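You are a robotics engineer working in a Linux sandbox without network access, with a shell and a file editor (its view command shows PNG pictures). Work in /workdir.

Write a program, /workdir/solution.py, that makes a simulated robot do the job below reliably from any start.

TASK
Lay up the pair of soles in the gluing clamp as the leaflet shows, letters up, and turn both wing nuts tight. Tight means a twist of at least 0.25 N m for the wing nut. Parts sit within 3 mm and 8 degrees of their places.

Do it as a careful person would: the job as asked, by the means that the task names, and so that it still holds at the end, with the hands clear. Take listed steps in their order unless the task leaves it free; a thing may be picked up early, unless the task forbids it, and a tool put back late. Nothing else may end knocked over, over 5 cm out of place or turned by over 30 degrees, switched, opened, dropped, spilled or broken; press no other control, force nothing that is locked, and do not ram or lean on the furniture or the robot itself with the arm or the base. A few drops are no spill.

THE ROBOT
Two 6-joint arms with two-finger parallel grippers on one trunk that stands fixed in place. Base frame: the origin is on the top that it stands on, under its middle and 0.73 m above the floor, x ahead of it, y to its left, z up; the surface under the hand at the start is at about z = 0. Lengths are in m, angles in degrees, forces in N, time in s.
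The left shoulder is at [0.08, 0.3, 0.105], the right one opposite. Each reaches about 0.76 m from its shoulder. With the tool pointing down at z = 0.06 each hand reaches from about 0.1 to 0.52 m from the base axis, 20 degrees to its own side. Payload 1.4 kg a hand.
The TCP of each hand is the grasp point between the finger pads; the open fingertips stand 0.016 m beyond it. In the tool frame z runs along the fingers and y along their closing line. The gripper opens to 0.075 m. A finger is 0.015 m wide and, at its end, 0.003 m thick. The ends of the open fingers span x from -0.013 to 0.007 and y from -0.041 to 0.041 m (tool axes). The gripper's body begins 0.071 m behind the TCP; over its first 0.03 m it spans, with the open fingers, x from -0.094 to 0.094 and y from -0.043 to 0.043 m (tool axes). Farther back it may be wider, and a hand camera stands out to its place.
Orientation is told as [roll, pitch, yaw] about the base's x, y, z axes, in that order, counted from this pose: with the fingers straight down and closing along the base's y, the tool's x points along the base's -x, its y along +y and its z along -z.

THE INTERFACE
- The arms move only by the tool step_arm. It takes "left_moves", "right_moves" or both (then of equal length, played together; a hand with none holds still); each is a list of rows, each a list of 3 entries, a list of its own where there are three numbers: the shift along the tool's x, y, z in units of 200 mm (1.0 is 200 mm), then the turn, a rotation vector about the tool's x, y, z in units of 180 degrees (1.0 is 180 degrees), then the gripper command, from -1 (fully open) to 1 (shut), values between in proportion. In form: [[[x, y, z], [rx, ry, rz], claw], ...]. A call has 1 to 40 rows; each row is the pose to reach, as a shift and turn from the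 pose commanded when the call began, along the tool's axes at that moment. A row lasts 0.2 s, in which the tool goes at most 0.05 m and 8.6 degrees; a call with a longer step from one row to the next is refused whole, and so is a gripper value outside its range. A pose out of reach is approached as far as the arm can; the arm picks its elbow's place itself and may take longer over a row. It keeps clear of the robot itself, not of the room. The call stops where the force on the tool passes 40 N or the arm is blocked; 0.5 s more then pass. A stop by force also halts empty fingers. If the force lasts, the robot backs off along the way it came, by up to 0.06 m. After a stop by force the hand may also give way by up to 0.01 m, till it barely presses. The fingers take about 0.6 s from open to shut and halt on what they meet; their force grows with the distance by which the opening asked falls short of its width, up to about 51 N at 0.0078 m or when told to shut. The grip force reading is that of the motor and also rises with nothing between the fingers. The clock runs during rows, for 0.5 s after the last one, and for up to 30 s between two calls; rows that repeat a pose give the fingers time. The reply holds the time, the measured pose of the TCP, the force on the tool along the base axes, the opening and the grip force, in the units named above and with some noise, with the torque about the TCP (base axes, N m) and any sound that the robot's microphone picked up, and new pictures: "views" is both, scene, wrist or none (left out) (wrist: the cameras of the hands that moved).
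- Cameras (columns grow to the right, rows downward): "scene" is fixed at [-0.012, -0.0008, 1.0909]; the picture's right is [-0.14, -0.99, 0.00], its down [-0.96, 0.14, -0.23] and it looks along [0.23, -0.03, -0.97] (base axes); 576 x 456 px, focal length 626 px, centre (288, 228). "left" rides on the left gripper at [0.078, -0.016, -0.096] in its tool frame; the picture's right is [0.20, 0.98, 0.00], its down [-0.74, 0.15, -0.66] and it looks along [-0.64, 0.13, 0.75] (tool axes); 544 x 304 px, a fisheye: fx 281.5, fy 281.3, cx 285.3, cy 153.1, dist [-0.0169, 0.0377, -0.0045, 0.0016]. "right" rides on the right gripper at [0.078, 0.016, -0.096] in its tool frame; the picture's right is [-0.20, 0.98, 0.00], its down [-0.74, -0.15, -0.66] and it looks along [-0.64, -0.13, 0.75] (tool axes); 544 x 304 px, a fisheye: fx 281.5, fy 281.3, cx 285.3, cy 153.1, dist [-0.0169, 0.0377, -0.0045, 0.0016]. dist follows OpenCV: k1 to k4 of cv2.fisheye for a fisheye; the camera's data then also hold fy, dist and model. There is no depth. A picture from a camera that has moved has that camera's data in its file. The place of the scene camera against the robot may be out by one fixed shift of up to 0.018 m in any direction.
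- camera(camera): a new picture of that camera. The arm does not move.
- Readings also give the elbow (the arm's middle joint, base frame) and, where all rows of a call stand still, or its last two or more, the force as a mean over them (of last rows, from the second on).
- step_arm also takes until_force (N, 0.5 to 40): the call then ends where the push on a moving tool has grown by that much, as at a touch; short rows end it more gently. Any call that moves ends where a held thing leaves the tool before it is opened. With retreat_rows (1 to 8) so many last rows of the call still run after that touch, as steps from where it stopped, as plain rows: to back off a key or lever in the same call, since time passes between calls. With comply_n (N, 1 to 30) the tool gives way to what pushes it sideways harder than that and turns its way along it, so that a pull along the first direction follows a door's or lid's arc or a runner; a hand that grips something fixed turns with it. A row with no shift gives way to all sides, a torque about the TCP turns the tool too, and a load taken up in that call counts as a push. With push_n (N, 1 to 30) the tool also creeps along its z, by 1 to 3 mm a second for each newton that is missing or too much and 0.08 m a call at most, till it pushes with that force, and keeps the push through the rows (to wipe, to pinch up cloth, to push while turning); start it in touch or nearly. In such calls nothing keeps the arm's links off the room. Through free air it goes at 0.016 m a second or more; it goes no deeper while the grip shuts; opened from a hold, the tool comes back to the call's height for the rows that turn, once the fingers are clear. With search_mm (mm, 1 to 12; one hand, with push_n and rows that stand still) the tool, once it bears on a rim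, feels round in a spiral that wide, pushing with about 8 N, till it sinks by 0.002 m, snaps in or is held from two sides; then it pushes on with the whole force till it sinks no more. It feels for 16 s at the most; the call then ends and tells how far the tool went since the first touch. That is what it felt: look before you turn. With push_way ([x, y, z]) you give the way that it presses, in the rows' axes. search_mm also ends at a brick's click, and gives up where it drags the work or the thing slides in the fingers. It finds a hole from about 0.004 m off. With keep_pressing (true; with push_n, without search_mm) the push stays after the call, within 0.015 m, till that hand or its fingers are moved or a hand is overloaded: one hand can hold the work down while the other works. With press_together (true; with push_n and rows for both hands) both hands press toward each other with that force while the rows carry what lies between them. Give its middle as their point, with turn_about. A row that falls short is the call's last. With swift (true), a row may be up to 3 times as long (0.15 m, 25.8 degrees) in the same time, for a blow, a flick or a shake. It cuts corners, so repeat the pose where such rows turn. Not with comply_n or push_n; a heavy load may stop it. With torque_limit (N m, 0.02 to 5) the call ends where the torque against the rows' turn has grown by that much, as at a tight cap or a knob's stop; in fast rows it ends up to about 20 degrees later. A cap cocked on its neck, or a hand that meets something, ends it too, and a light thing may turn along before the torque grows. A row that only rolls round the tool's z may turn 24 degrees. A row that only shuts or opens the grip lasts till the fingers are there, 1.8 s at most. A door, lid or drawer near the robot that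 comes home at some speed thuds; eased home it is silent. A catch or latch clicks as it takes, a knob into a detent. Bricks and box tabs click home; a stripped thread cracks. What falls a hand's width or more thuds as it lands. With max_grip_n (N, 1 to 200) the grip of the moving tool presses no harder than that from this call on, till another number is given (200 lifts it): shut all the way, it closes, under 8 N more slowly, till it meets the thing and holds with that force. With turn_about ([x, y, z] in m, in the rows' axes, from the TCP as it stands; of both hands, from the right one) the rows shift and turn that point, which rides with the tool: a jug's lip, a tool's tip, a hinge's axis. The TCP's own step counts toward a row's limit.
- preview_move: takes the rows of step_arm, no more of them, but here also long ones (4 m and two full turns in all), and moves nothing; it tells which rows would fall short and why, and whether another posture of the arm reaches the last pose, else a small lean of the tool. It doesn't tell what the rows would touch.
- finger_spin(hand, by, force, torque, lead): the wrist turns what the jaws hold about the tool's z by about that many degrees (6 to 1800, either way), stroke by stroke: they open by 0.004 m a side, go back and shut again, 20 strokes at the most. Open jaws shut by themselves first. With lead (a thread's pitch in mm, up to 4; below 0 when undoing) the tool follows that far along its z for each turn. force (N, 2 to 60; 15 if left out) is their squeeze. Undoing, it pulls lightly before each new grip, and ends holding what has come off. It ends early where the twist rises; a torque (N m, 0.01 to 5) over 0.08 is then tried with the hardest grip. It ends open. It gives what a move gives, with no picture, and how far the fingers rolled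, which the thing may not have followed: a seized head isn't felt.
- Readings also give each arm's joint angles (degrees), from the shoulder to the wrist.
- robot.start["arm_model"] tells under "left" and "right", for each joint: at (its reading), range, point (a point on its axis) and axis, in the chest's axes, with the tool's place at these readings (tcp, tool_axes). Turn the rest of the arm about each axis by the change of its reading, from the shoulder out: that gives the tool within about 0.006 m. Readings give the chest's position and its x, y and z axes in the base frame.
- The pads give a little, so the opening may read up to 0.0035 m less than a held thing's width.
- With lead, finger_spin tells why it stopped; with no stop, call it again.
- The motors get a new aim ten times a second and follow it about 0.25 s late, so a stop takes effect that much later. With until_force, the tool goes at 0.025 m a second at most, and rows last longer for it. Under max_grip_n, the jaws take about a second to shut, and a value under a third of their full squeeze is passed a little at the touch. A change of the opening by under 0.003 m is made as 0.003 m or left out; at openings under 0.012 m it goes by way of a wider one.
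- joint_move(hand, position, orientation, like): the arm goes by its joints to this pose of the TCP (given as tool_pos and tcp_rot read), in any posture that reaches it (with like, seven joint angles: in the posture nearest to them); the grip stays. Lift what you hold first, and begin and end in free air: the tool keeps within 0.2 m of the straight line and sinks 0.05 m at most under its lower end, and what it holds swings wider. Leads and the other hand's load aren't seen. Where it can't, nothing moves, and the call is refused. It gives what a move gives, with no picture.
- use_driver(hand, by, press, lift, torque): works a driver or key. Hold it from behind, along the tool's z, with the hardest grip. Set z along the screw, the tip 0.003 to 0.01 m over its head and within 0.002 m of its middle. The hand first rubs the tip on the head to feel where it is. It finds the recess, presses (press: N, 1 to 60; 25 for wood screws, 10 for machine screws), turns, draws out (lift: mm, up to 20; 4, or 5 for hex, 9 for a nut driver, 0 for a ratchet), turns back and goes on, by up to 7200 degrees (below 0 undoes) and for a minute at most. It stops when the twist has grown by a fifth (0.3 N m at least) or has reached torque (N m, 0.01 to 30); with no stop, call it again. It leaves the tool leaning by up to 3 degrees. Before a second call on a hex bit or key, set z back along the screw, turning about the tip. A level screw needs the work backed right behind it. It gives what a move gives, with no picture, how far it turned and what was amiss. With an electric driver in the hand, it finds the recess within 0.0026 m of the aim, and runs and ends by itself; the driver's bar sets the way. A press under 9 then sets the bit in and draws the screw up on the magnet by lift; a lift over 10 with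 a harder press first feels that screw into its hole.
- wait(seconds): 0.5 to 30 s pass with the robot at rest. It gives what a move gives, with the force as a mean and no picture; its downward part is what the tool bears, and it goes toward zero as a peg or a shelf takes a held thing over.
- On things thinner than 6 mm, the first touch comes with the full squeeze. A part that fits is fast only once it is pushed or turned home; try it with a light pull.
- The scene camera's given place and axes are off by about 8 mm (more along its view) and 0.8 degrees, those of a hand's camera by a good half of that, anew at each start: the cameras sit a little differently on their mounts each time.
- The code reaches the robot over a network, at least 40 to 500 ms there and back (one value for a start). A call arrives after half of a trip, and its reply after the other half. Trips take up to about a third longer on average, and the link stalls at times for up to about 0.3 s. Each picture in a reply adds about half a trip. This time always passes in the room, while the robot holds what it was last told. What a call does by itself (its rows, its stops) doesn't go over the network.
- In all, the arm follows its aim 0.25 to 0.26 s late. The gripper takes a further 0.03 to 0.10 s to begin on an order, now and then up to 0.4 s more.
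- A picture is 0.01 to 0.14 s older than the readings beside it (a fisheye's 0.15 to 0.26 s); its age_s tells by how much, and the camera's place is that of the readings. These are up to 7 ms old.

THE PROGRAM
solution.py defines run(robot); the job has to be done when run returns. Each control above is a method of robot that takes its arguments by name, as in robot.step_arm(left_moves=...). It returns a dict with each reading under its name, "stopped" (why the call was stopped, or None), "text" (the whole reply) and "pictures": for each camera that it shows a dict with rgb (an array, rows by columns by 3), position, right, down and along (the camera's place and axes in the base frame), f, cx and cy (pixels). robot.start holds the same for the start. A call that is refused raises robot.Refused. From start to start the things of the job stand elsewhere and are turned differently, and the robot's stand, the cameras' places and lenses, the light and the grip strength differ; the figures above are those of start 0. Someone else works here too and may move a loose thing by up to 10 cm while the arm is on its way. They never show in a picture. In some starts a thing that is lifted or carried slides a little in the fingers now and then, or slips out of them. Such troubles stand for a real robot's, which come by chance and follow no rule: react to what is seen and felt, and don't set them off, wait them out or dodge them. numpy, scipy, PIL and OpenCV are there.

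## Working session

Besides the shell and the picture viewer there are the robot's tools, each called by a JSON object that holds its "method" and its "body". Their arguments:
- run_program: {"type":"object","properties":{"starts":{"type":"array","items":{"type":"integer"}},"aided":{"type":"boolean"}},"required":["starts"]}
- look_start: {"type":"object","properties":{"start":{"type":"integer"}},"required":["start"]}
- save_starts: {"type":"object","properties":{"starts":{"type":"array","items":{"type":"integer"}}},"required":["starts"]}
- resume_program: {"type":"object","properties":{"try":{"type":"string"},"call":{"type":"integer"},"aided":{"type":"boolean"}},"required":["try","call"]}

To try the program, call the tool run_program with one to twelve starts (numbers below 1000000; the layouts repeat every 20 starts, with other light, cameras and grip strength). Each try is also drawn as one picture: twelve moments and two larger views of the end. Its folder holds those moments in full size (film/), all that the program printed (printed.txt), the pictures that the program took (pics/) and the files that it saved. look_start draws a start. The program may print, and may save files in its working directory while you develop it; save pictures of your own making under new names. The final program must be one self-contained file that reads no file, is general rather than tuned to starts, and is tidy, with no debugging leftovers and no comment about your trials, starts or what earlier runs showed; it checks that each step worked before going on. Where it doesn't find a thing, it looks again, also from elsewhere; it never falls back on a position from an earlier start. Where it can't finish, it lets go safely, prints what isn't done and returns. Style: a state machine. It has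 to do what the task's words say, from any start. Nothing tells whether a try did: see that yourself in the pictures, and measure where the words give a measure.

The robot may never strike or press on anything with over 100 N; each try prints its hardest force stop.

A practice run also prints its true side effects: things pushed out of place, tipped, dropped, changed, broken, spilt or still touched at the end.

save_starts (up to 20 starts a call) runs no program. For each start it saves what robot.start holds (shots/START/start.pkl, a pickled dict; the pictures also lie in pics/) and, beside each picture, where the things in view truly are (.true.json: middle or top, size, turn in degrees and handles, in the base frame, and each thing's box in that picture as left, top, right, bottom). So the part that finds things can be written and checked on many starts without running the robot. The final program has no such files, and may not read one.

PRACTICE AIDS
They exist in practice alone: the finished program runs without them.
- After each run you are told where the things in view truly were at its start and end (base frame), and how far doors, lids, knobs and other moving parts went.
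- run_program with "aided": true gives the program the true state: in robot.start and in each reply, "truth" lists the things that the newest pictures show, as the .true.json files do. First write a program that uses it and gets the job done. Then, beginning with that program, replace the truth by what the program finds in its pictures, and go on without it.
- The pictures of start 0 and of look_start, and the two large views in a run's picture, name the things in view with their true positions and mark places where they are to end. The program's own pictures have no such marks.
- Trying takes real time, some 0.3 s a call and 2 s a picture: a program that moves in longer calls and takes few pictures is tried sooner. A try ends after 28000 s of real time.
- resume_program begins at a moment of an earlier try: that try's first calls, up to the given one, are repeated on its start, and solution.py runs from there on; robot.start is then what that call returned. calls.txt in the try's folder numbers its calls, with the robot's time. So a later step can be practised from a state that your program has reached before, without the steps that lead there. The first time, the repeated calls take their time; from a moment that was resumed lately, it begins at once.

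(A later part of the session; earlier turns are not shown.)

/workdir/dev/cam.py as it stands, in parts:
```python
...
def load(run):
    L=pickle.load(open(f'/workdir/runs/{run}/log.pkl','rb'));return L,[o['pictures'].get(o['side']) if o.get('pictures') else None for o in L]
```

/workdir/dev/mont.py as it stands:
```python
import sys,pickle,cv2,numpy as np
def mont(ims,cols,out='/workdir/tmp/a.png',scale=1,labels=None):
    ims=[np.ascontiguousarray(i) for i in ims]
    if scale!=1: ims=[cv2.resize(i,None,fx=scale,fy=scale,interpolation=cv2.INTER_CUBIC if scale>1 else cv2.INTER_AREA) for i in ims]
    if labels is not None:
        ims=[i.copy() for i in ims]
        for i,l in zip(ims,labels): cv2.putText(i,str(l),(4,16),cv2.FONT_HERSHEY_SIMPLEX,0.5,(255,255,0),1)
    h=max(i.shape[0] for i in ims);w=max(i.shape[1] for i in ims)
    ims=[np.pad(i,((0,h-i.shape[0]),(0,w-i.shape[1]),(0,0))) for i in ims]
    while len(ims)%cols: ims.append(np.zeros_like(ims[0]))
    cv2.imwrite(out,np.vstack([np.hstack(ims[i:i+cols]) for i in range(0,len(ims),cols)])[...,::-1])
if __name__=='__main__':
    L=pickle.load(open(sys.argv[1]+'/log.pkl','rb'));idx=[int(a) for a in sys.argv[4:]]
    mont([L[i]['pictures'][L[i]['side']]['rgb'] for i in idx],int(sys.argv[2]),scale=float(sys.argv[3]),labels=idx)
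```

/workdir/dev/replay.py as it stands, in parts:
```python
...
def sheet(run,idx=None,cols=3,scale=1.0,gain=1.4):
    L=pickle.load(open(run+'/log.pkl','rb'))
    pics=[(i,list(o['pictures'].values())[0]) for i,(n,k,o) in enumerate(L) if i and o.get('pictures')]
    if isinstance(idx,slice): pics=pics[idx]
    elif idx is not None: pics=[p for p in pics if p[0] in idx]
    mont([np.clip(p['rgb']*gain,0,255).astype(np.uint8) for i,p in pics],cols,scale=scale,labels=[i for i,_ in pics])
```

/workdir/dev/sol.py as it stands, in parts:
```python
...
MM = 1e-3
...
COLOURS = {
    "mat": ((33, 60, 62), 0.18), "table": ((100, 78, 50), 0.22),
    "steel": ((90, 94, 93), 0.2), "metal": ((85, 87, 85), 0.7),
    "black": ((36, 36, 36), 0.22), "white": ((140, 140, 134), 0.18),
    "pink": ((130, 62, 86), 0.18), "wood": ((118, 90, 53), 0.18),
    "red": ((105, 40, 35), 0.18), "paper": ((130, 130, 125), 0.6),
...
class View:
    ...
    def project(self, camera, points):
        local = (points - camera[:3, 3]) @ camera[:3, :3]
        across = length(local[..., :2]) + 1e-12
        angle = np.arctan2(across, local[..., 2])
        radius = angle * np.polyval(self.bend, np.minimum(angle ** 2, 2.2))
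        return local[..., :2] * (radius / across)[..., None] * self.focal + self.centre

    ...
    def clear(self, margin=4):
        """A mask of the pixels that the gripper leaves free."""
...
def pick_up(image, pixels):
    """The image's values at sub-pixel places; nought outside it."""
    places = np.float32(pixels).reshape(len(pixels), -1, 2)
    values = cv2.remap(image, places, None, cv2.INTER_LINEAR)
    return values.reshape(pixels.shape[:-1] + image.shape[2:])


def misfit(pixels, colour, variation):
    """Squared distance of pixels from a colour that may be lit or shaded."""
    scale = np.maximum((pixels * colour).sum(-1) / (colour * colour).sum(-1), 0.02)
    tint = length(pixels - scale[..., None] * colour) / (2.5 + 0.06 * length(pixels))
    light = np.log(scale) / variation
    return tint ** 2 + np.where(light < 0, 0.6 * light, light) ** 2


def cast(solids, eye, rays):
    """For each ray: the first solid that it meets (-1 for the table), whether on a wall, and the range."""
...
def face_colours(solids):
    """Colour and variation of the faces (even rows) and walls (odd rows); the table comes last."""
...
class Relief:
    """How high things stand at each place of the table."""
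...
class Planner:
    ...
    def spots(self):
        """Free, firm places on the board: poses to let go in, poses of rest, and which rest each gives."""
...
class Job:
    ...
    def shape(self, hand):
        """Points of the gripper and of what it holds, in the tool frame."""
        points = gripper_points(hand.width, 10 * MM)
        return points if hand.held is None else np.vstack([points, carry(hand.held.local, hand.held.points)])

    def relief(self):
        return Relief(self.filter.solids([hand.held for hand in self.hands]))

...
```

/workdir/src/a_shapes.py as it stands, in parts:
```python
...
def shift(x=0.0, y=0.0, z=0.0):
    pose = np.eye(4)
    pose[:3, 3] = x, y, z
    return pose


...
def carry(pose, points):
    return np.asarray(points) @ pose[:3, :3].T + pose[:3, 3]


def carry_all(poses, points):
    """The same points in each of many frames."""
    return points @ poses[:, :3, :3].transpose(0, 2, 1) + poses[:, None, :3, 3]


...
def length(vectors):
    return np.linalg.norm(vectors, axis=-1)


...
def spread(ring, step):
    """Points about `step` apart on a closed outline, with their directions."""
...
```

{"method": "run_program", "body": {"starts": [20,29,35,39,21,38], "aided": true}}

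```text
start 20: the program ran to its end; ended at 55 s after 30 calls; force stops 0; side effects: none; picture: runs/021_start20/film.png
truly, at the start (base frame, m): steel clamp bed middle [0.188, -0.064, 0.049], turned -84.0 degrees; black left outsole middle [0.241, 0.108, 0.021], turned -3.0 degrees; white left midsole middle [0.241, -0.242, 0.022], turned 2.0 degrees; pink left footbed middle [0.241, 0.206, 0.021], turned -2.0 degrees; left wooden pressure pad middle [0.421, 0.248, 0.019], turned -84.0 degrees; black right outsole middle [0.241, -0.435, 0.021], turned 3.0 degrees; white right midsole middle [0.241, 0.307, 0.022], turned -2.0 degrees; pink right footbed middle [0.241, -0.337, 0.021], turned 2.0 degrees; right wooden pressure pad middle [0.43, -0.373, 0.019], turned -26.0 degrees; red clamp bar middle [0.43, 0.039, 0.015], turned -90.0 degrees; white nylon washer middle [0.381, 0.0, 0.014], turned -99.0 degrees; red clamp bar middle [0.43, -0.171, 0.015], turned -90.0 degrees; white nylon washer middle [0.378, -0.055, 0.014], turned -81.0 degrees; wing nut middle [0.357, 0.109, 0.019], turned -176.0 degrees; wing nut middle [0.371, -0.229, 0.019], turned 96.0 degrees; clamp leaflet middle [0.56, -0.08, 0.133], turned -90.0 degrees
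truly, at the end (base frame, m): steel clamp bed middle [0.188, -0.064, 0.049], turned -84.0 degrees; black left outsole middle [0.241, 0.108, 0.021], turned -3.0 degrees; white left midsole middle [0.241, -0.242, 0.022], turned 2.0 degrees; pink left footbed middle [0.241, 0.206, 0.021], turned -2.0 degrees; left wooden pressure pad middle [0.421, 0.248, 0.019], turned -84.0 degrees; black right outsole middle [0.241, -0.435, 0.021], turned 3.0 degrees; white right midsole middle [0.241, 0.307, 0.022], turned -2.0 degrees; pink right footbed middle [0.241, -0.337, 0.021], turned 2.0 degrees; right wooden pressure pad middle [0.43, -0.373, 0.019], turned -26.0 degrees; red clamp bar middle [0.43, 0.039, 0.015], turned -90.0 degrees; white nylon washer middle [0.381, 0.0, 0.014], turned -99.0 degrees; red clamp bar middle [0.43, -0.171, 0.015], turned -90.0 degrees; white nylon washer middle [0.378, -0.055, 0.014], turned -81.0 degrees; wing nut middle [0.357, 0.109, 0.019], turned -176.0 degrees; wing nut middle [0.371, -0.229, 0.019], turned 96.0 degrees; teal work board middle [0.293, -0.066, 0.009], turned -90.0 degrees

start 29: the program ran to its end; ended at 55 s after 30 calls; force stops 0; side effects: none; picture: runs/021_start29/film.png
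truly, at the start (base frame, m): steel clamp bed middle [0.254, -0.082, 0.049], turned 2.0 degrees; black left outsole middle [0.291, 0.058, 0.021], turned -3.0 degrees; white left midsole middle [0.291, -0.292, 0.022], turned 2.0 degrees; pink left footbed middle [0.291, 0.156, 0.021], turned -2.0 degrees; left wooden pressure pad middle [0.476, 0.233, 0.019], turned 164.0 degrees; black right outsole middle [0.291, -0.485, 0.021], turned 3.0 degrees; white right midsole middle [0.291, 0.257, 0.022], turned -2.0 degrees; pink right footbed middle [0.291, -0.387, 0.021], turned 2.0 degrees; right wooden pressure pad middle [0.492, -0.479, 0.019], turned 179.0 degrees; red clamp bar middle [0.48, -0.011, 0.015], turned -90.0 degrees; white nylon washer middle [0.431, -0.081, 0.014], turned -90.0 degrees; red clamp bar middle [0.48, -0.221, 0.015], turned -90.0 degrees; white nylon washer middle [0.431, -0.151, 0.014], turned -90.0 degrees; wing nut middle [0.431, 0.004, 0.022], turned -90.0 degrees; wing nut middle [0.431, -0.236, 0.022], turned -90.0 degrees; teal work board middle [0.343, -0.116, 0.009], turned -90.0 degrees
truly, at the end (base frame, m): steel clamp bed middle [0.254, -0.082, 0.049], turned 2.0 degrees; black left outsole middle [0.291, 0.058, 0.021], turned -3.0 degrees; white left midsole middle [0.291, -0.292, 0.022], turned 2.0 degrees; pink left footbed middle [0.291, 0.156, 0.021], turned -2.0 degrees; left wooden pressure pad middle [0.476, 0.233, 0.019], turned 164.0 degrees; black right outsole middle [0.291, -0.485, 0.021], turned 3.0 degrees; white right midsole middle [0.291, 0.257, 0.022], turned -2.0 degrees; pink right footbed middle [0.291, -0.387, 0.021], turned 2.0 degrees; right wooden pressure pad middle [0.492, -0.479, 0.019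], turned 179.0 degrees; red clamp bar middle [0.48, -0.011, 0.015], turned -90.0 degrees; white nylon washer middle [0.431, -0.081, 0.014], turned -90.0 degrees; red clamp bar middle [0.48, -0.221, 0.015], turned -90.0 degrees; white nylon washer middle [0.431, -0.151, 0.014], turned -90.0 degrees; wing nut middle [0.431, 0.004, 0.022], turned -90.0 degrees; wing nut middle [0.431, -0.236, 0.022], turned -90.0 degrees; teal work board middle [0.343, -0.116, 0.009], turned -90.0 degrees

start 35: the program ran to its end; ended at 51 s after 30 calls; force stops 0; side effects: none; picture: runs/021_start35/film.png
truly, at the start (base frame, m): steel clamp bed middle [0.214, -0.108, 0.049], turned 178.0 degrees; black left outsole middle [0.291, 0.058, 0.021], turned -3.0 degrees; white left midsole middle [0.291, -0.292, 0.022], turned 2.0 degrees; pink left footbed middle [0.291, 0.156, 0.021], turned -2.0 degrees; left wooden pressure pad middle [0.477, 0.211, 0.019], turned 140.0 degrees; black right outsole middle [0.291, -0.485, 0.021], turned 3.0 degrees; white right midsole middle [0.291, 0.257, 0.022], turned -2.0 degrees; pink right footbed middle [0.291, -0.387, 0.021], turned 2.0 degrees; right wooden pressure pad middle [0.489, -0.465, 0.019], turned 157.0 degrees; red clamp bar middle [0.48, -0.011, 0.015], turned -90.0 degrees; white nylon washer middle [0.431, -0.081, 0.014], turned -90.0 degrees; red clamp bar middle [0.48, -0.221, 0.015], turned -90.0 degrees; white nylon washer middle [0.431, -0.151, 0.014], turned -90.0 degrees; wing nut middle [0.41, 0.044, 0.019], turned -173.0 degrees; wing nut middle [0.406, -0.305, 0.019], turned -45.0 degrees; teal work board middle [0.343, -0.116, 0.009], turned -90.0 degrees
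truly, at the end (base frame, m): steel clamp bed middle [0.214, -0.108, 0.049], turned 178.0 degrees; black left outsole middle [0.291, 0.058, 0.021], turned -3.0 degrees; white left midsole middle [0.291, -0.292, 0.022], turned 2.0 degrees; pink left footbed middle [0.291, 0.156, 0.021], turned -2.0 degrees; left wooden pressure pad middle [0.477, 0.211, 0.019], turned 140.0 degrees; black right outsole middle [0.291, -0.485, 0.021], turned 3.0 degrees; white right midsole middle [0.291, 0.257, 0.022], turned -2.0 degrees; pink right footbed middle [0.291, -0.387, 0.021], turned 2.0 degrees; right wooden pressure pad middle [0.489, -0.465, 0.019], turned 157.0 degrees; red clamp bar middle [0.48, -0.011, 0.015], turned -90.0 degrees; white nylon washer middle [0.431, -0.081, 0.014], turned -90.0 degrees; red clamp bar middle [0.48, -0.221, 0.015], turned -90.0 degrees; white nylon washer middle [0.431, -0.151, 0.014], turned -90.0 degrees; wing nut middle [0.41, 0.044, 0.019], turned -173.0 degrees; wing nut middle [0.406, -0.305, 0.019], turned -45.0 degrees; teal work board middle [0.343, -0.116, 0.009], turned -90.0 degrees

start 39: the program ran to its end; ended at 64 s after 30 calls; force stops 0; side effects: none; picture: runs/021_start39/film.png
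truly, at the start (base frame, m): steel clamp bed middle [0.209, -0.102, 0.049], turned -96.0 degrees; black left outsole middle [0.291, 0.058, 0.021], turned -3.0 degrees; white left midsole middle [0.291, -0.292, 0.022], turned 2.0 degrees; pink left footbed middle [0.291, 0.156, 0.021], turned -2.0 degrees; left wooden pressure pad middle [0.469, 0.259, 0.019], turned 153.0 degrees; black right outsole middle [0.291, -0.485, 0.021], turned 3.0 degrees; white right midsole middle [0.291, 0.257, 0.022], turned -2.0 degrees; pink right footbed middle [0.291, -0.387, 0.021], turned 2.0 degrees; right wooden pressure pad middle [0.452, -0.444, 0.019], turned -90.0 degrees; red clamp bar middle [0.48, -0.011, 0.015], turned -90.0 degrees; white nylon washer middle [0.403, -0.097, 0.014], turned 31.0 degrees; red clamp bar middle [0.48, -0.221, 0.015], turned -90.0 degrees; white nylon washer middle [0.431, -0.151, 0.014], turned -90.0 degrees; wing nut middle [0.424, 0.064, 0.019], turned -50.0 degrees; wing nut middle [0.417, -0.202, 0.019], turned 76.0 degrees; teal work board middle [0.343, -0.116, 0.009], turned -90.0 degrees
truly, at the end (base frame, m): steel clamp bed middle [0.209, -0.102, 0.049], turned -96.0 degrees; black left outsole middle [0.291, 0.058, 0.021], turned -3.0 degrees; white left midsole middle [0.291, -0.292, 0.022], turned 2.0 degrees; pink left footbed middle [0.291, 0.156, 0.021], turned -2.0 degrees; left wooden pressure pad middle [0.469, 0.259, 0.019], turned 153.0 degrees; black right outsole middle [0.291, -0.485, 0.021], turned 3.0 degrees; white right midsole middle [0.291, 0.257, 0.022], turned -2.0 degrees; pink right footbed middle [0.291, -0.387, 0.021], turned 2.0 degrees; right wooden pressure pad middle [0.452, -0.444, 0.019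], turned -90.0 degrees; red clamp bar middle [0.48, -0.011, 0.015], turned -90.0 degrees; white nylon washer middle [0.403, -0.097, 0.014], turned 31.0 degrees; red clamp bar middle [0.48, -0.221, 0.015], turned -90.0 degrees; white nylon washer middle [0.431, -0.151, 0.014], turned -90.0 degrees; wing nut middle [0.424, 0.064, 0.019], turned -50.0 degrees; wing nut middle [0.417, -0.202, 0.019], turned 76.0 degrees; teal work board middle [0.343, -0.116, 0.009], turned -90.0 degrees

start 21: the program ran to its end; ended at 54 s after 30 calls; force stops 0; side effects: none; picture: runs/021_start21/film.png
truly, at the start (base frame, m): steel clamp bed middle [0.293, -0.116, 0.049], turned -90.0 degrees; black left outsole middle [0.291, 0.058, 0.021], turned -3.0 degrees; white left midsole middle [0.291, -0.292, 0.022], turned 2.0 degrees; pink left footbed middle [0.291, 0.156, 0.021], turned -2.0 degrees; left wooden pressure pad middle [0.454, 0.274, 0.019], turned -63.0 degrees; black right outsole middle [0.291, -0.485, 0.021], turned 3.0 degrees; white right midsole middle [0.291, 0.257, 0.022], turned -2.0 degrees; pink right footbed middle [0.291, -0.387, 0.021], turned 2.0 degrees; right wooden pressure pad middle [0.475, -0.436, 0.019], turned 7.0 degrees; red clamp bar middle [0.48, -0.011, 0.015], turned -90.0 degrees; white nylon washer middle [0.431, -0.081, 0.014], turned -90.0 degrees; red clamp bar middle [0.48, -0.221, 0.015], turned -90.0 degrees; white nylon washer middle [0.392, 0.082, 0.014], turned 155.0 degrees; wing nut middle [0.431, 0.004, 0.022], turned -90.0 degrees; wing nut middle [0.404, -0.12, 0.018], turned 179.0 degrees; teal work board middle [0.343, -0.116, 0.009], turned -90.0 degrees
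truly, at the end (base frame, m): steel clamp bed middle [0.293, -0.116, 0.049], turned -90.0 degrees; black left outsole middle [0.291, 0.058, 0.021], turned -3.0 degrees; white left midsole middle [0.291, -0.292, 0.022], turned 2.0 degrees; pink left footbed middle [0.291, 0.156, 0.021], turned -2.0 degrees; left wooden pressure pad middle [0.454, 0.274, 0.019], turned -63.0 degrees; black right outsole middle [0.291, -0.485, 0.021], turned 3.0 degrees; white right midsole middle [0.291, 0.257, 0.022], turned -2.0 degrees; pink right footbed middle [0.291, -0.387, 0.021], turned 2.0 degrees; right wooden pressure pad middle [0.475, -0.436, 0.019], turned 7.0 degrees; red clamp bar middle [0.48, -0.011, 0.015], turned -90.0 degrees; white nylon washer middle [0.431, -0.081, 0.014], turned -90.0 degrees; red clamp bar middle [0.48, -0.221, 0.015], turned -90.0 degrees; white nylon washer middle [0.392, 0.082, 0.014], turned 155.0 degrees; wing nut middle [0.431, 0.004, 0.022], turned -90.0 degrees; wing nut middle [0.404, -0.12, 0.018], turned 179.0 degrees; teal work board middle [0.343, -0.116, 0.009], turned -90.0 degrees

start 38: the program ran to its end; ended at 54 s after 30 calls; force stops 0; side effects: none; picture: runs/021_start38/film.png
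truly, at the start (base frame, m): steel clamp bed middle [0.293, -0.116, 0.049], turned -90.0 degrees; black left outsole middle [0.291, 0.058, 0.021], turned -3.0 degrees; white left midsole middle [0.291, -0.292, 0.022], turned 2.0 degrees; pink left footbed middle [0.291, 0.156, 0.021], turned -2.0 degrees; left wooden pressure pad middle [0.452, 0.212, 0.019], turned 90.0 degrees; black right outsole middle [0.291, -0.485, 0.021], turned 3.0 degrees; white right midsole middle [0.291, 0.257, 0.022], turned -2.0 degrees; pink right footbed middle [0.291, -0.387, 0.021], turned 2.0 degrees; right wooden pressure pad middle [0.452, -0.49, 0.019], turned -69.0 degrees; red clamp bar middle [0.48, -0.011, 0.015], turned -90.0 degrees; white nylon washer middle [0.406, -0.305, 0.014], turned -43.0 degrees; red clamp bar middle [0.48, -0.221, 0.015], turned -90.0 degrees; white nylon washer middle [0.431, -0.151, 0.014], turned -90.0 degrees; wing nut middle [0.406, -0.057, 0.018], turned 161.0 degrees; wing nut middle [0.424, -0.241, 0.019], turned -104.0 degrees; teal work board middle [0.343, -0.116, 0.009], turned -90.0 degrees
truly, at the end (base frame, m): steel clamp bed middle [0.293, -0.116, 0.049], turned -90.0 degrees; black left outsole middle [0.291, 0.058, 0.021], turned -3.0 degrees; white left midsole middle [0.291, -0.292, 0.022], turned 2.0 degrees; pink left footbed middle [0.291, 0.156, 0.021], turned -2.0 degrees; left wooden pressure pad middle [0.452, 0.212, 0.019], turned 90.0 degrees; black right outsole middle [0.291, -0.485, 0.021], turned 3.0 degrees; white right midsole middle [0.291, 0.257, 0.022], turned -2.0 degrees; pink right footbed middle [0.291, -0.387, 0.021], turned 2.0 degrees; right wooden pressure pad middle [0.452, -0.49, 0.019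], turned -69.0 degrees; red clamp bar middle [0.48, -0.011, 0.015], turned -90.0 degrees; white nylon washer middle [0.406, -0.305, 0.014], turned -43.0 degrees; red clamp bar middle [0.48, -0.221, 0.015], turned -90.0 degrees; white nylon washer middle [0.431, -0.151, 0.014], turned -90.0 degrees; wing nut middle [0.406, -0.057, 0.018], turned 161.0 degrees; wing nut middle [0.424, -0.241, 0.019], turned -104.0 degrees; teal work board middle [0.343, -0.116, 0.009], turned -90.0 degrees
```

```bash
cd /workdir; cat runs/021*/trace.txt; python3 - <<'EOF'
import pickle,glob
for d in sorted(glob.glob('/workdir/runs/02[1-9]*')):
    L=pickle.load(open(d+'/log.pkl','rb'))[1:]
    print(d,'%.0f..%.0f'%(L[0][2]['wall'][0]%1e4,L[-1][2]['wall'][1]%1e4),'pic %.1f'%sum(o['wall'][1]-o['wall'][0] for n,k,o in L if n=='camera'),'move %.1f'%sum(o['wall'][1]-o['wall'][0] for n,k,o in L if n!='camera'),L[-2][2]['clock'])
EOF
```

```text
[2] True (379.8 471.2 145.3 | yaw 10.3 tilt 9.7)
[4] True (229.9 479.6 143.8 | yaw 10.2 tilt 0.3)
[6] True (219.8 310.0 145.0 | yaw -0.2 tilt 0.3)
[9] True (219.4 140.2 145.5 | yaw -19.9 tilt 0.1)
[11] True (259.3 98.8 145.3 | yaw -89.7 tilt 0.3)
[13] True (258.4 -29.3 145.6 | yaw -90.2 tilt 4.2)
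[15] True (379.6 120.8 144.3 | yaw -20.4 tilt 14.9)
[17] True (378.7 -470.4 145.2 | yaw -9.7 tilt 10.0)
[19] True (230.1 -480.2 145.0 | yaw -10.0 tilt 0.2)
[22] True (221.6 -309.1 144.3 | yaw -0.0 tilt 0.2)
[24] True (218.1 -140.7 145.3 | yaw 20.1 tilt 0.2)
[26] True (260.5 -98.6 144.6 | yaw 89.6 tilt 0.1)
[28] True (258.4 29.4 145.1 | yaw 90.3 tilt 4.1)
[30] True (380.8 -120.1 145.1 | yaw 20.4 tilt 14.9)
[30] survey -> None
[30] wall 72s clock 54.2
[2] True (379.6 469.8 145.5 | yaw 10.1 tilt 9.8)
[4] True (230.9 479.4 144.7 | yaw 10.3 tilt 0.4)
[6] True (220.2 310.1 144.7 | yaw -0.4 tilt 0.2)
[9] True (218.8 140.9 144.7 | yaw -20.1 tilt 0.3)
[11] True (259.2 100.5 145.0 | yaw -89.9 tilt 0.1)
[13] True (260.0 -30.8 144.2 | yaw -90.2 tilt 3.7)
[15] True (379.4 119.9 144.6 | yaw -20.2 tilt 14.9)
[17] True (379.9 -469.9 144.5 | yaw -9.9 tilt 9.8)
[19] True (231.5 -480.0 144.2 | yaw -10.1 tilt 0.3)
[22] True (219.8 -310.2 145.5 | yaw 0.2 tilt 0.1)
[24] True (219.1 -140.9 145.2 | yaw 20.0 tilt 0.2)
[26] True (260.4 -100.1 145.5 | yaw 89.5 tilt 0.3)
[28] True (259.5 30.3 145.9 | yaw 90.2 tilt 4.1)
[30] True (379.8 -120.5 144.3 | yaw 20.1 tilt 14.8)
[30] survey -> None
[30] wall 57s clock 54.0
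[2] True (378.7 470.0 145.5 | yaw 10.2 tilt 9.7)
[4] True (229.9 480.5 143.9 | yaw 10.1 tilt 0.1)
[6] True (221.2 309.9 144.9 | yaw 0.0 tilt 0.3)
[9] True (218.6 139.8 144.3 | yaw -20.3 tilt 0.1)
[11] True (260.0 100.7 143.8 | yaw -89.7 tilt 0.1)
[13] True (260.2 -30.8 145.0 | yaw -90.2 tilt 3.8)
[15] True (379.4 119.3 144.3 | yaw -20.2 tilt 15.0)
[17] True (380.4 -470.5 143.9 | yaw -9.9 tilt 9.8)
[19] True (230.5 -480.0 144.8 | yaw -9.9 tilt 0.4)
[22] True (219.4 -309.6 144.6 | yaw 0.1 tilt 0.4)
[24] True (218.7 -140.0 144.3 | yaw 20.0 tilt 0.1)
[26] True (260.5 -99.5 144.2 | yaw 89.8 tilt 0.3)
[28] True (260.5 32.5 144.7 | yaw 90.3 tilt 3.9)
[30] True (379.5 -120.0 145.2 | yaw 20.2 tilt 14.5)
[30] survey -> None
[30] wall 73s clock 54.7
[2] True (379.9 469.7 144.7 | yaw 10.2 tilt 9.9)
[4] True (231.5 480.5 146.3 | yaw 10.2 tilt 0.2)
[6] True (218.8 309.3 145.2 | yaw -0.1 tilt 0.3)
[9] True (218.6 139.5 144.3 | yaw -20.2 tilt 0.1)
[11] True (259.1 101.6 144.5 | yaw -90.0 tilt 0.1)
[13] True (261.7 -28.7 143.2 | yaw -90.1 tilt 4.0)
[15] True (377.8 120.5 146.4 | yaw -20.3 tilt 14.8)
[17] True (381.4 -468.7 145.7 | yaw -9.8 tilt 9.8)
[19] True (232.2 -481.3 144.5 | yaw -10.2 tilt 0.4)
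[22] True (218.3 -310.3 143.1 | yaw 0.4 tilt 0.4)
[24] True (218.5 -140.8 144.4 | yaw 20.0 tilt 0.3)
[26] True (258.5 -100.1 144.9 | yaw 89.6 tilt 0.2)
[28] True (258.1 31.6 144.9 | yaw 90.3 tilt 3.8)
[30] True (378.7 -120.4 144.9 | yaw 20.2 tilt 14.9)
[30] survey -> None
[30] wall 68s clock 51.3
[2] True (379.7 470.1 145.3 | yaw 10.2 tilt 9.7)
[4] True (230.7 480.7 144.9 | yaw 10.0 tilt 0.1)
[6] True (220.3 310.5 144.2 | yaw -0.3 tilt 0.4)
[9] True (220.0 140.3 144.7 | yaw -20.1 tilt 0.3)
[11] True (259.5 99.9 145.2 | yaw -89.7 tilt 0.1)
[13] True (259.7 -30.2 144.7 | yaw -90.1 tilt 4.1)
[15] True (380.3 118.8 144.4 | yaw -20.6 tilt 14.7)
[17] True (380.5 -468.8 145.1 | yaw -9.8 tilt 9.9)
[19] True (231.5 -479.5 144.9 | yaw -10.4 tilt 0.2)
[22] True (220.9 -310.1 144.7 | yaw 0.2 tilt 0.3)
[24] True (219.0 -141.1 143.4 | yaw 20.3 tilt 0.2)
[26] True (260.0 -101.0 145.1 | yaw 89.6 tilt 0.2)
[28] True (259.9 30.2 146.4 | yaw 90.1 tilt 4.0)
[30] True (378.2 -119.4 144.1 | yaw 20.3 tilt 14.9)
[30] survey -> None
[30] wall 70s clock 54.0
[2] True (379.8 470.7 146.4 | yaw 10.2 tilt 9.8)
[4] True (231.1 480.9 144.0 | yaw 9.8 tilt 0.2)
[6] True (219.8 310.8 143.1 | yaw -0.2 tilt 0.4)
[9] True (219.9 140.8 145.3 | yaw -20.0 tilt 0.1)
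[11] True (259.4 100.0 145.5 | yaw -89.8 tilt 0.2)
[13] True (259.8 -30.9 144.5 | yaw -90.2 tilt 4.3)
[15] True (380.3 118.8 144.4 | yaw -20.2 tilt 14.8)
[17] True (379.5 -468.8 145.3 | yaw -9.7 tilt 10.3)
[19] True (232.2 -480.0 145.7 | yaw -10.2 tilt 0.2)
[22] True (220.0 -310.7 144.8 | yaw -0.0 tilt 0.1)
[24] True (220.9 -139.4 144.3 | yaw 19.9 tilt 0.1)
[26] True (259.0 -99.5 145.3 | yaw 89.8 tilt 0.1)
[28] True (260.7 29.0 145.0 | yaw 90.4 tilt 3.8)
[30] True (380.2 -120.4 145.3 | yaw 20.1 tilt 15.0)
[30] survey -> None
[30] wall 64s clock 63.0
/workdir/runs/021_start20 5537..5608 pic 20.3 move 50.8 54.2
/workdir/runs/021_start21 5574..5631 pic 15.4 move 40.8 54.0
/workdir/runs/021_start29 5540..5612 pic 21.8 move 50.3 54.7
/workdir/runs/021_start35 5539..5607 pic 20.1 move 47.2 51.3
/workdir/runs/021_start38 5540..5609 pic 23.8 move 45.2 54.0
/workdir/runs/021_start39 5570..5634 pic 17.5 move 46.1 63.0
```

```bash
cd /workdir/dev; python3 - <<'EOF'
from rp import *
sheet('/workdir/runs/021_start35',cols=4,scale=0.8)
EOF
```

```text
(no output)
```

View /workdir/tmp/a.png

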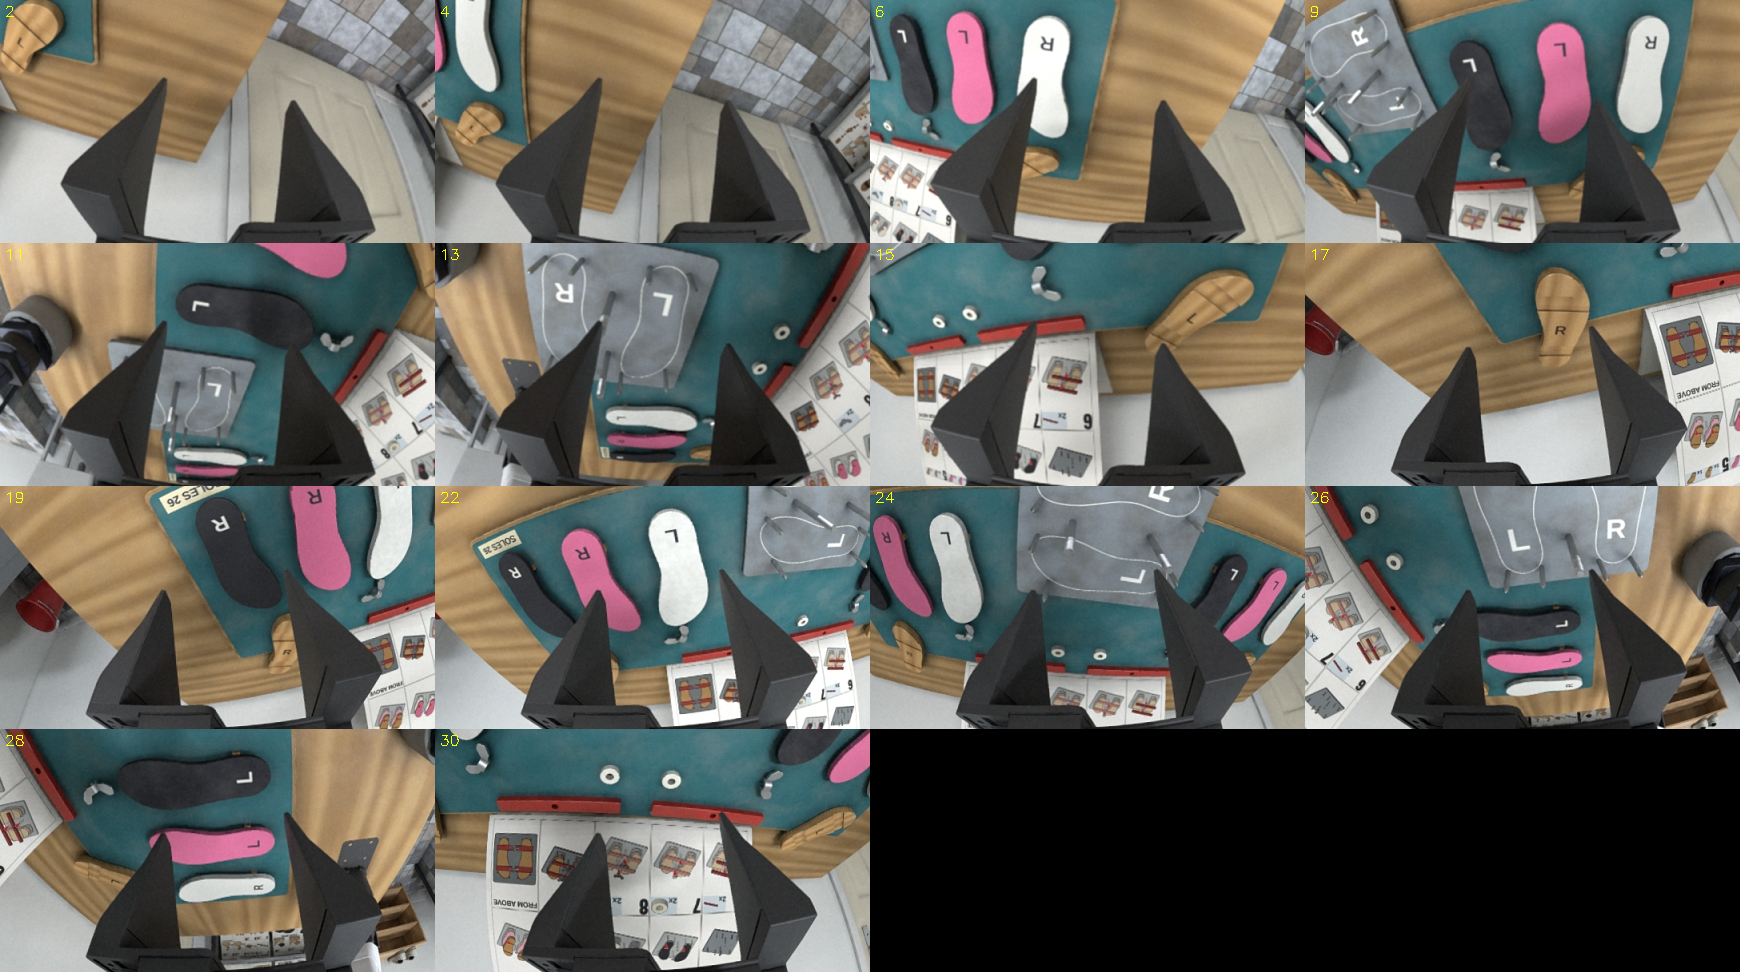

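```bash
cd /workdir; cat > src/d_find.py <<'EOF'
# ---------------------------------------------------------------- finding things

def likeness(pixels, colour, variation):
    return np.exp(-(misfit(pixels, np.asarray(colour, np.float32), variation) / 7) ** 2)


def evidence(view, colour, solids, ignored):
    """How much each pixel speaks for or against a thing of this colour, and its weight.

    A pixel that the known solids explain speaks for nothing, and the first `ignored`
    solids hide what lies behind them. Also returns places where the thing may be.
    """
    image, camera, size = view.image, view.camera, tuple(view.size)
    grid = np.mgrid[1.5:size[1]:4, 1.5:size[0]:4][::-1].transpose(1, 2, 0)
    rays = view.rays(camera, grid.reshape(-1, 2))
    found, walls, ranges = cast(solids, camera[:3, 3], rays)

    def enlarged(values, spread=1):
        values = cv2.dilate(np.float32(values).reshape(grid.shape[:2]), np.ones((spread, spread)))
        return cv2.resize(values, size)

    shade, variation = COLOURS[colour]
    wanted = np.maximum(likeness(image, shade, variation), 0.7 * likeness(image, np.multiply(shade, 0.6), variation))
    some = wanted > 0.1
    explained = np.zeros(some.sum())
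    looks, which = np.unique(np.c_[face_colours(solids)][2 * found + walls], axis=0, return_inverse=True)
    for index, look in enumerate(looks):
        region = enlarged(which == index, 3)[some]
        explained = np.maximum(explained, region * likeness(image[some], look[:3], look[3]))
    speaks = wanted - 1
    speaks[some] += wanted[some] * (1 - explained)
    hidden = enlarged((found >= 0) & (found < ignored), 3)
    weight = view.clear() * (1 - hidden) * enlarged(np.minimum(0.25 / ranges, 1.3) ** 4)
    odds = pick_up(np.float32(np.maximum(speaks - 0.3, 0) * weight), grid).ravel() * ranges ** 2 * (ranges < 0.5)
    places = camera[:3, 3] + rays * ranges[:, None]
    return np.float32(np.dstack([speaks * weight, weight])), places[odds > 0], odds[odds > 0]


class Finder:
    """Looks for a body by its colour and outline in several views at once."""

    def __init__(self, estimate, views, colour, lost):
        self.random, self.views = estimate.random, views
        solids = estimate.solids(lost)
        self.maps, places, odds = zip(*(evidence(view, colour, solids, len(estimate.furniture)) for view in views))
        self.cameras = [view.camera for view in views]
        self.places, self.odds = np.vstack(places), np.concatenate(odds)
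        self.relief = Relief(estimate.solids(lost + [hand.held for hand in estimate.hands]))

    @staticmethod
    def probes(body):
        """Points a little inside and outside the body's outline, on its lower and upper face."""
        size = np.ptp(body.points)
        gap, rings = 1.5 * MM + 0.008 * size, []
        for prism in body.prisms[:3 if body.kind == "nut" else 1]:
            rim, ways = spread(prism.rings[0], 4 * MM + 0.05 * size)
            if len(rim) > 48:
                rim, ways = rim[::2], ways[::2]
            rings.append([carry(prism.place, np.c_[rim + offset * gap * ways[:, ::-1] * [1, -1], np.full(len(rim), z)])
                          for offset in (-1, 1) for z in (prism.low, prism.high)])
        return np.concatenate(rings, axis=1)

    def scores(self, poses, probes):
        """From -1 to 1: how well the inside shows the colour, and the outside does not."""
        points = carry_all(poses, probes.reshape(-1, 3)).astype(np.float32)
        total = np.zeros(points.shape[:2] + (2,), np.float32)
        for view, camera, clues in zip(self.views, self.cameras, self.maps):
            near = length(poses[:, :3, 3] - carry(camera, (0, 0, 0.2))) < 0.25 + np.ptp(probes) / 3
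            if near.any():
                total[near] += pick_up(clues, view.project(camera, points[near]))
        speaks = (total[..., 0] / (total[..., 1] + 0.1)).reshape(len(poses), 4, -1)
        inner, outer = speaks[:, :2].mean(1), speaks[:, 2:].min(1)
        return (inner - np.maximum(outer, -0.5)).mean(1) / 1.5

    def candidates(self, body, rests, allowed, lean=0.0, count=40):
        """Scores and poses, the best first, from random draws that climb each on its own."""
        probes, size = self.probes(body), np.ptp(body.points)

        def judged(spots, kinds):
            poses = np.tile(np.eye(4), (len(spots), 1, 1))
            poses[:, :3, :3] = Rotation.from_euler("zxy", spots[:, 2:], degrees=True).as_matrix()
            poses[:, :2, 3] = spots[:, :2]
            poses = poses @ rests[kinds]
            poses[:, 2, 3] -= self.relief.gap(poses, body.points, 0)
            return np.where(allowed(poses), self.scores(poses, probes), -1), poses

        odds = self.odds * allowed(shift() + self.places[:, None, :, None].repeat(1, 1)[:, 0].mean() * 0)
        return odds
EOF
sed -n 1,20p dev/viz.py
```

```text
import sys; sys.path.insert(0,'/workdir/dev')
import pickle
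from sol import *
from mont import mont
np.set_printoptions(precision=3,suppress=True,linewidth=200)
def draw(view,edges_list,scale=2,gain=1.5):
    im=cv2.resize(np.clip(view.image*gain,0,255).astype(np.uint8),None,fx=scale,fy=scale,interpolation=cv2.INTER_CUBIC)
    for e in edges_list:
        for p,ok in zip(e.pixels,getattr(e,'fits',np.ones(len(e.pixels),bool))):
            cv2.circle(im,tuple(np.int32(((p+0.5)*scale-0.5)*16)),16,(0,255,0) if ok else (255,0,255),-1,cv2.LINE_AA,4)
    return im
def fmt(T): return '(%.1f %.1f %.1f | yaw %.1f tilt %.1f)'%(*(T[:3,3]*1000),heading(T),tilt(T))
```

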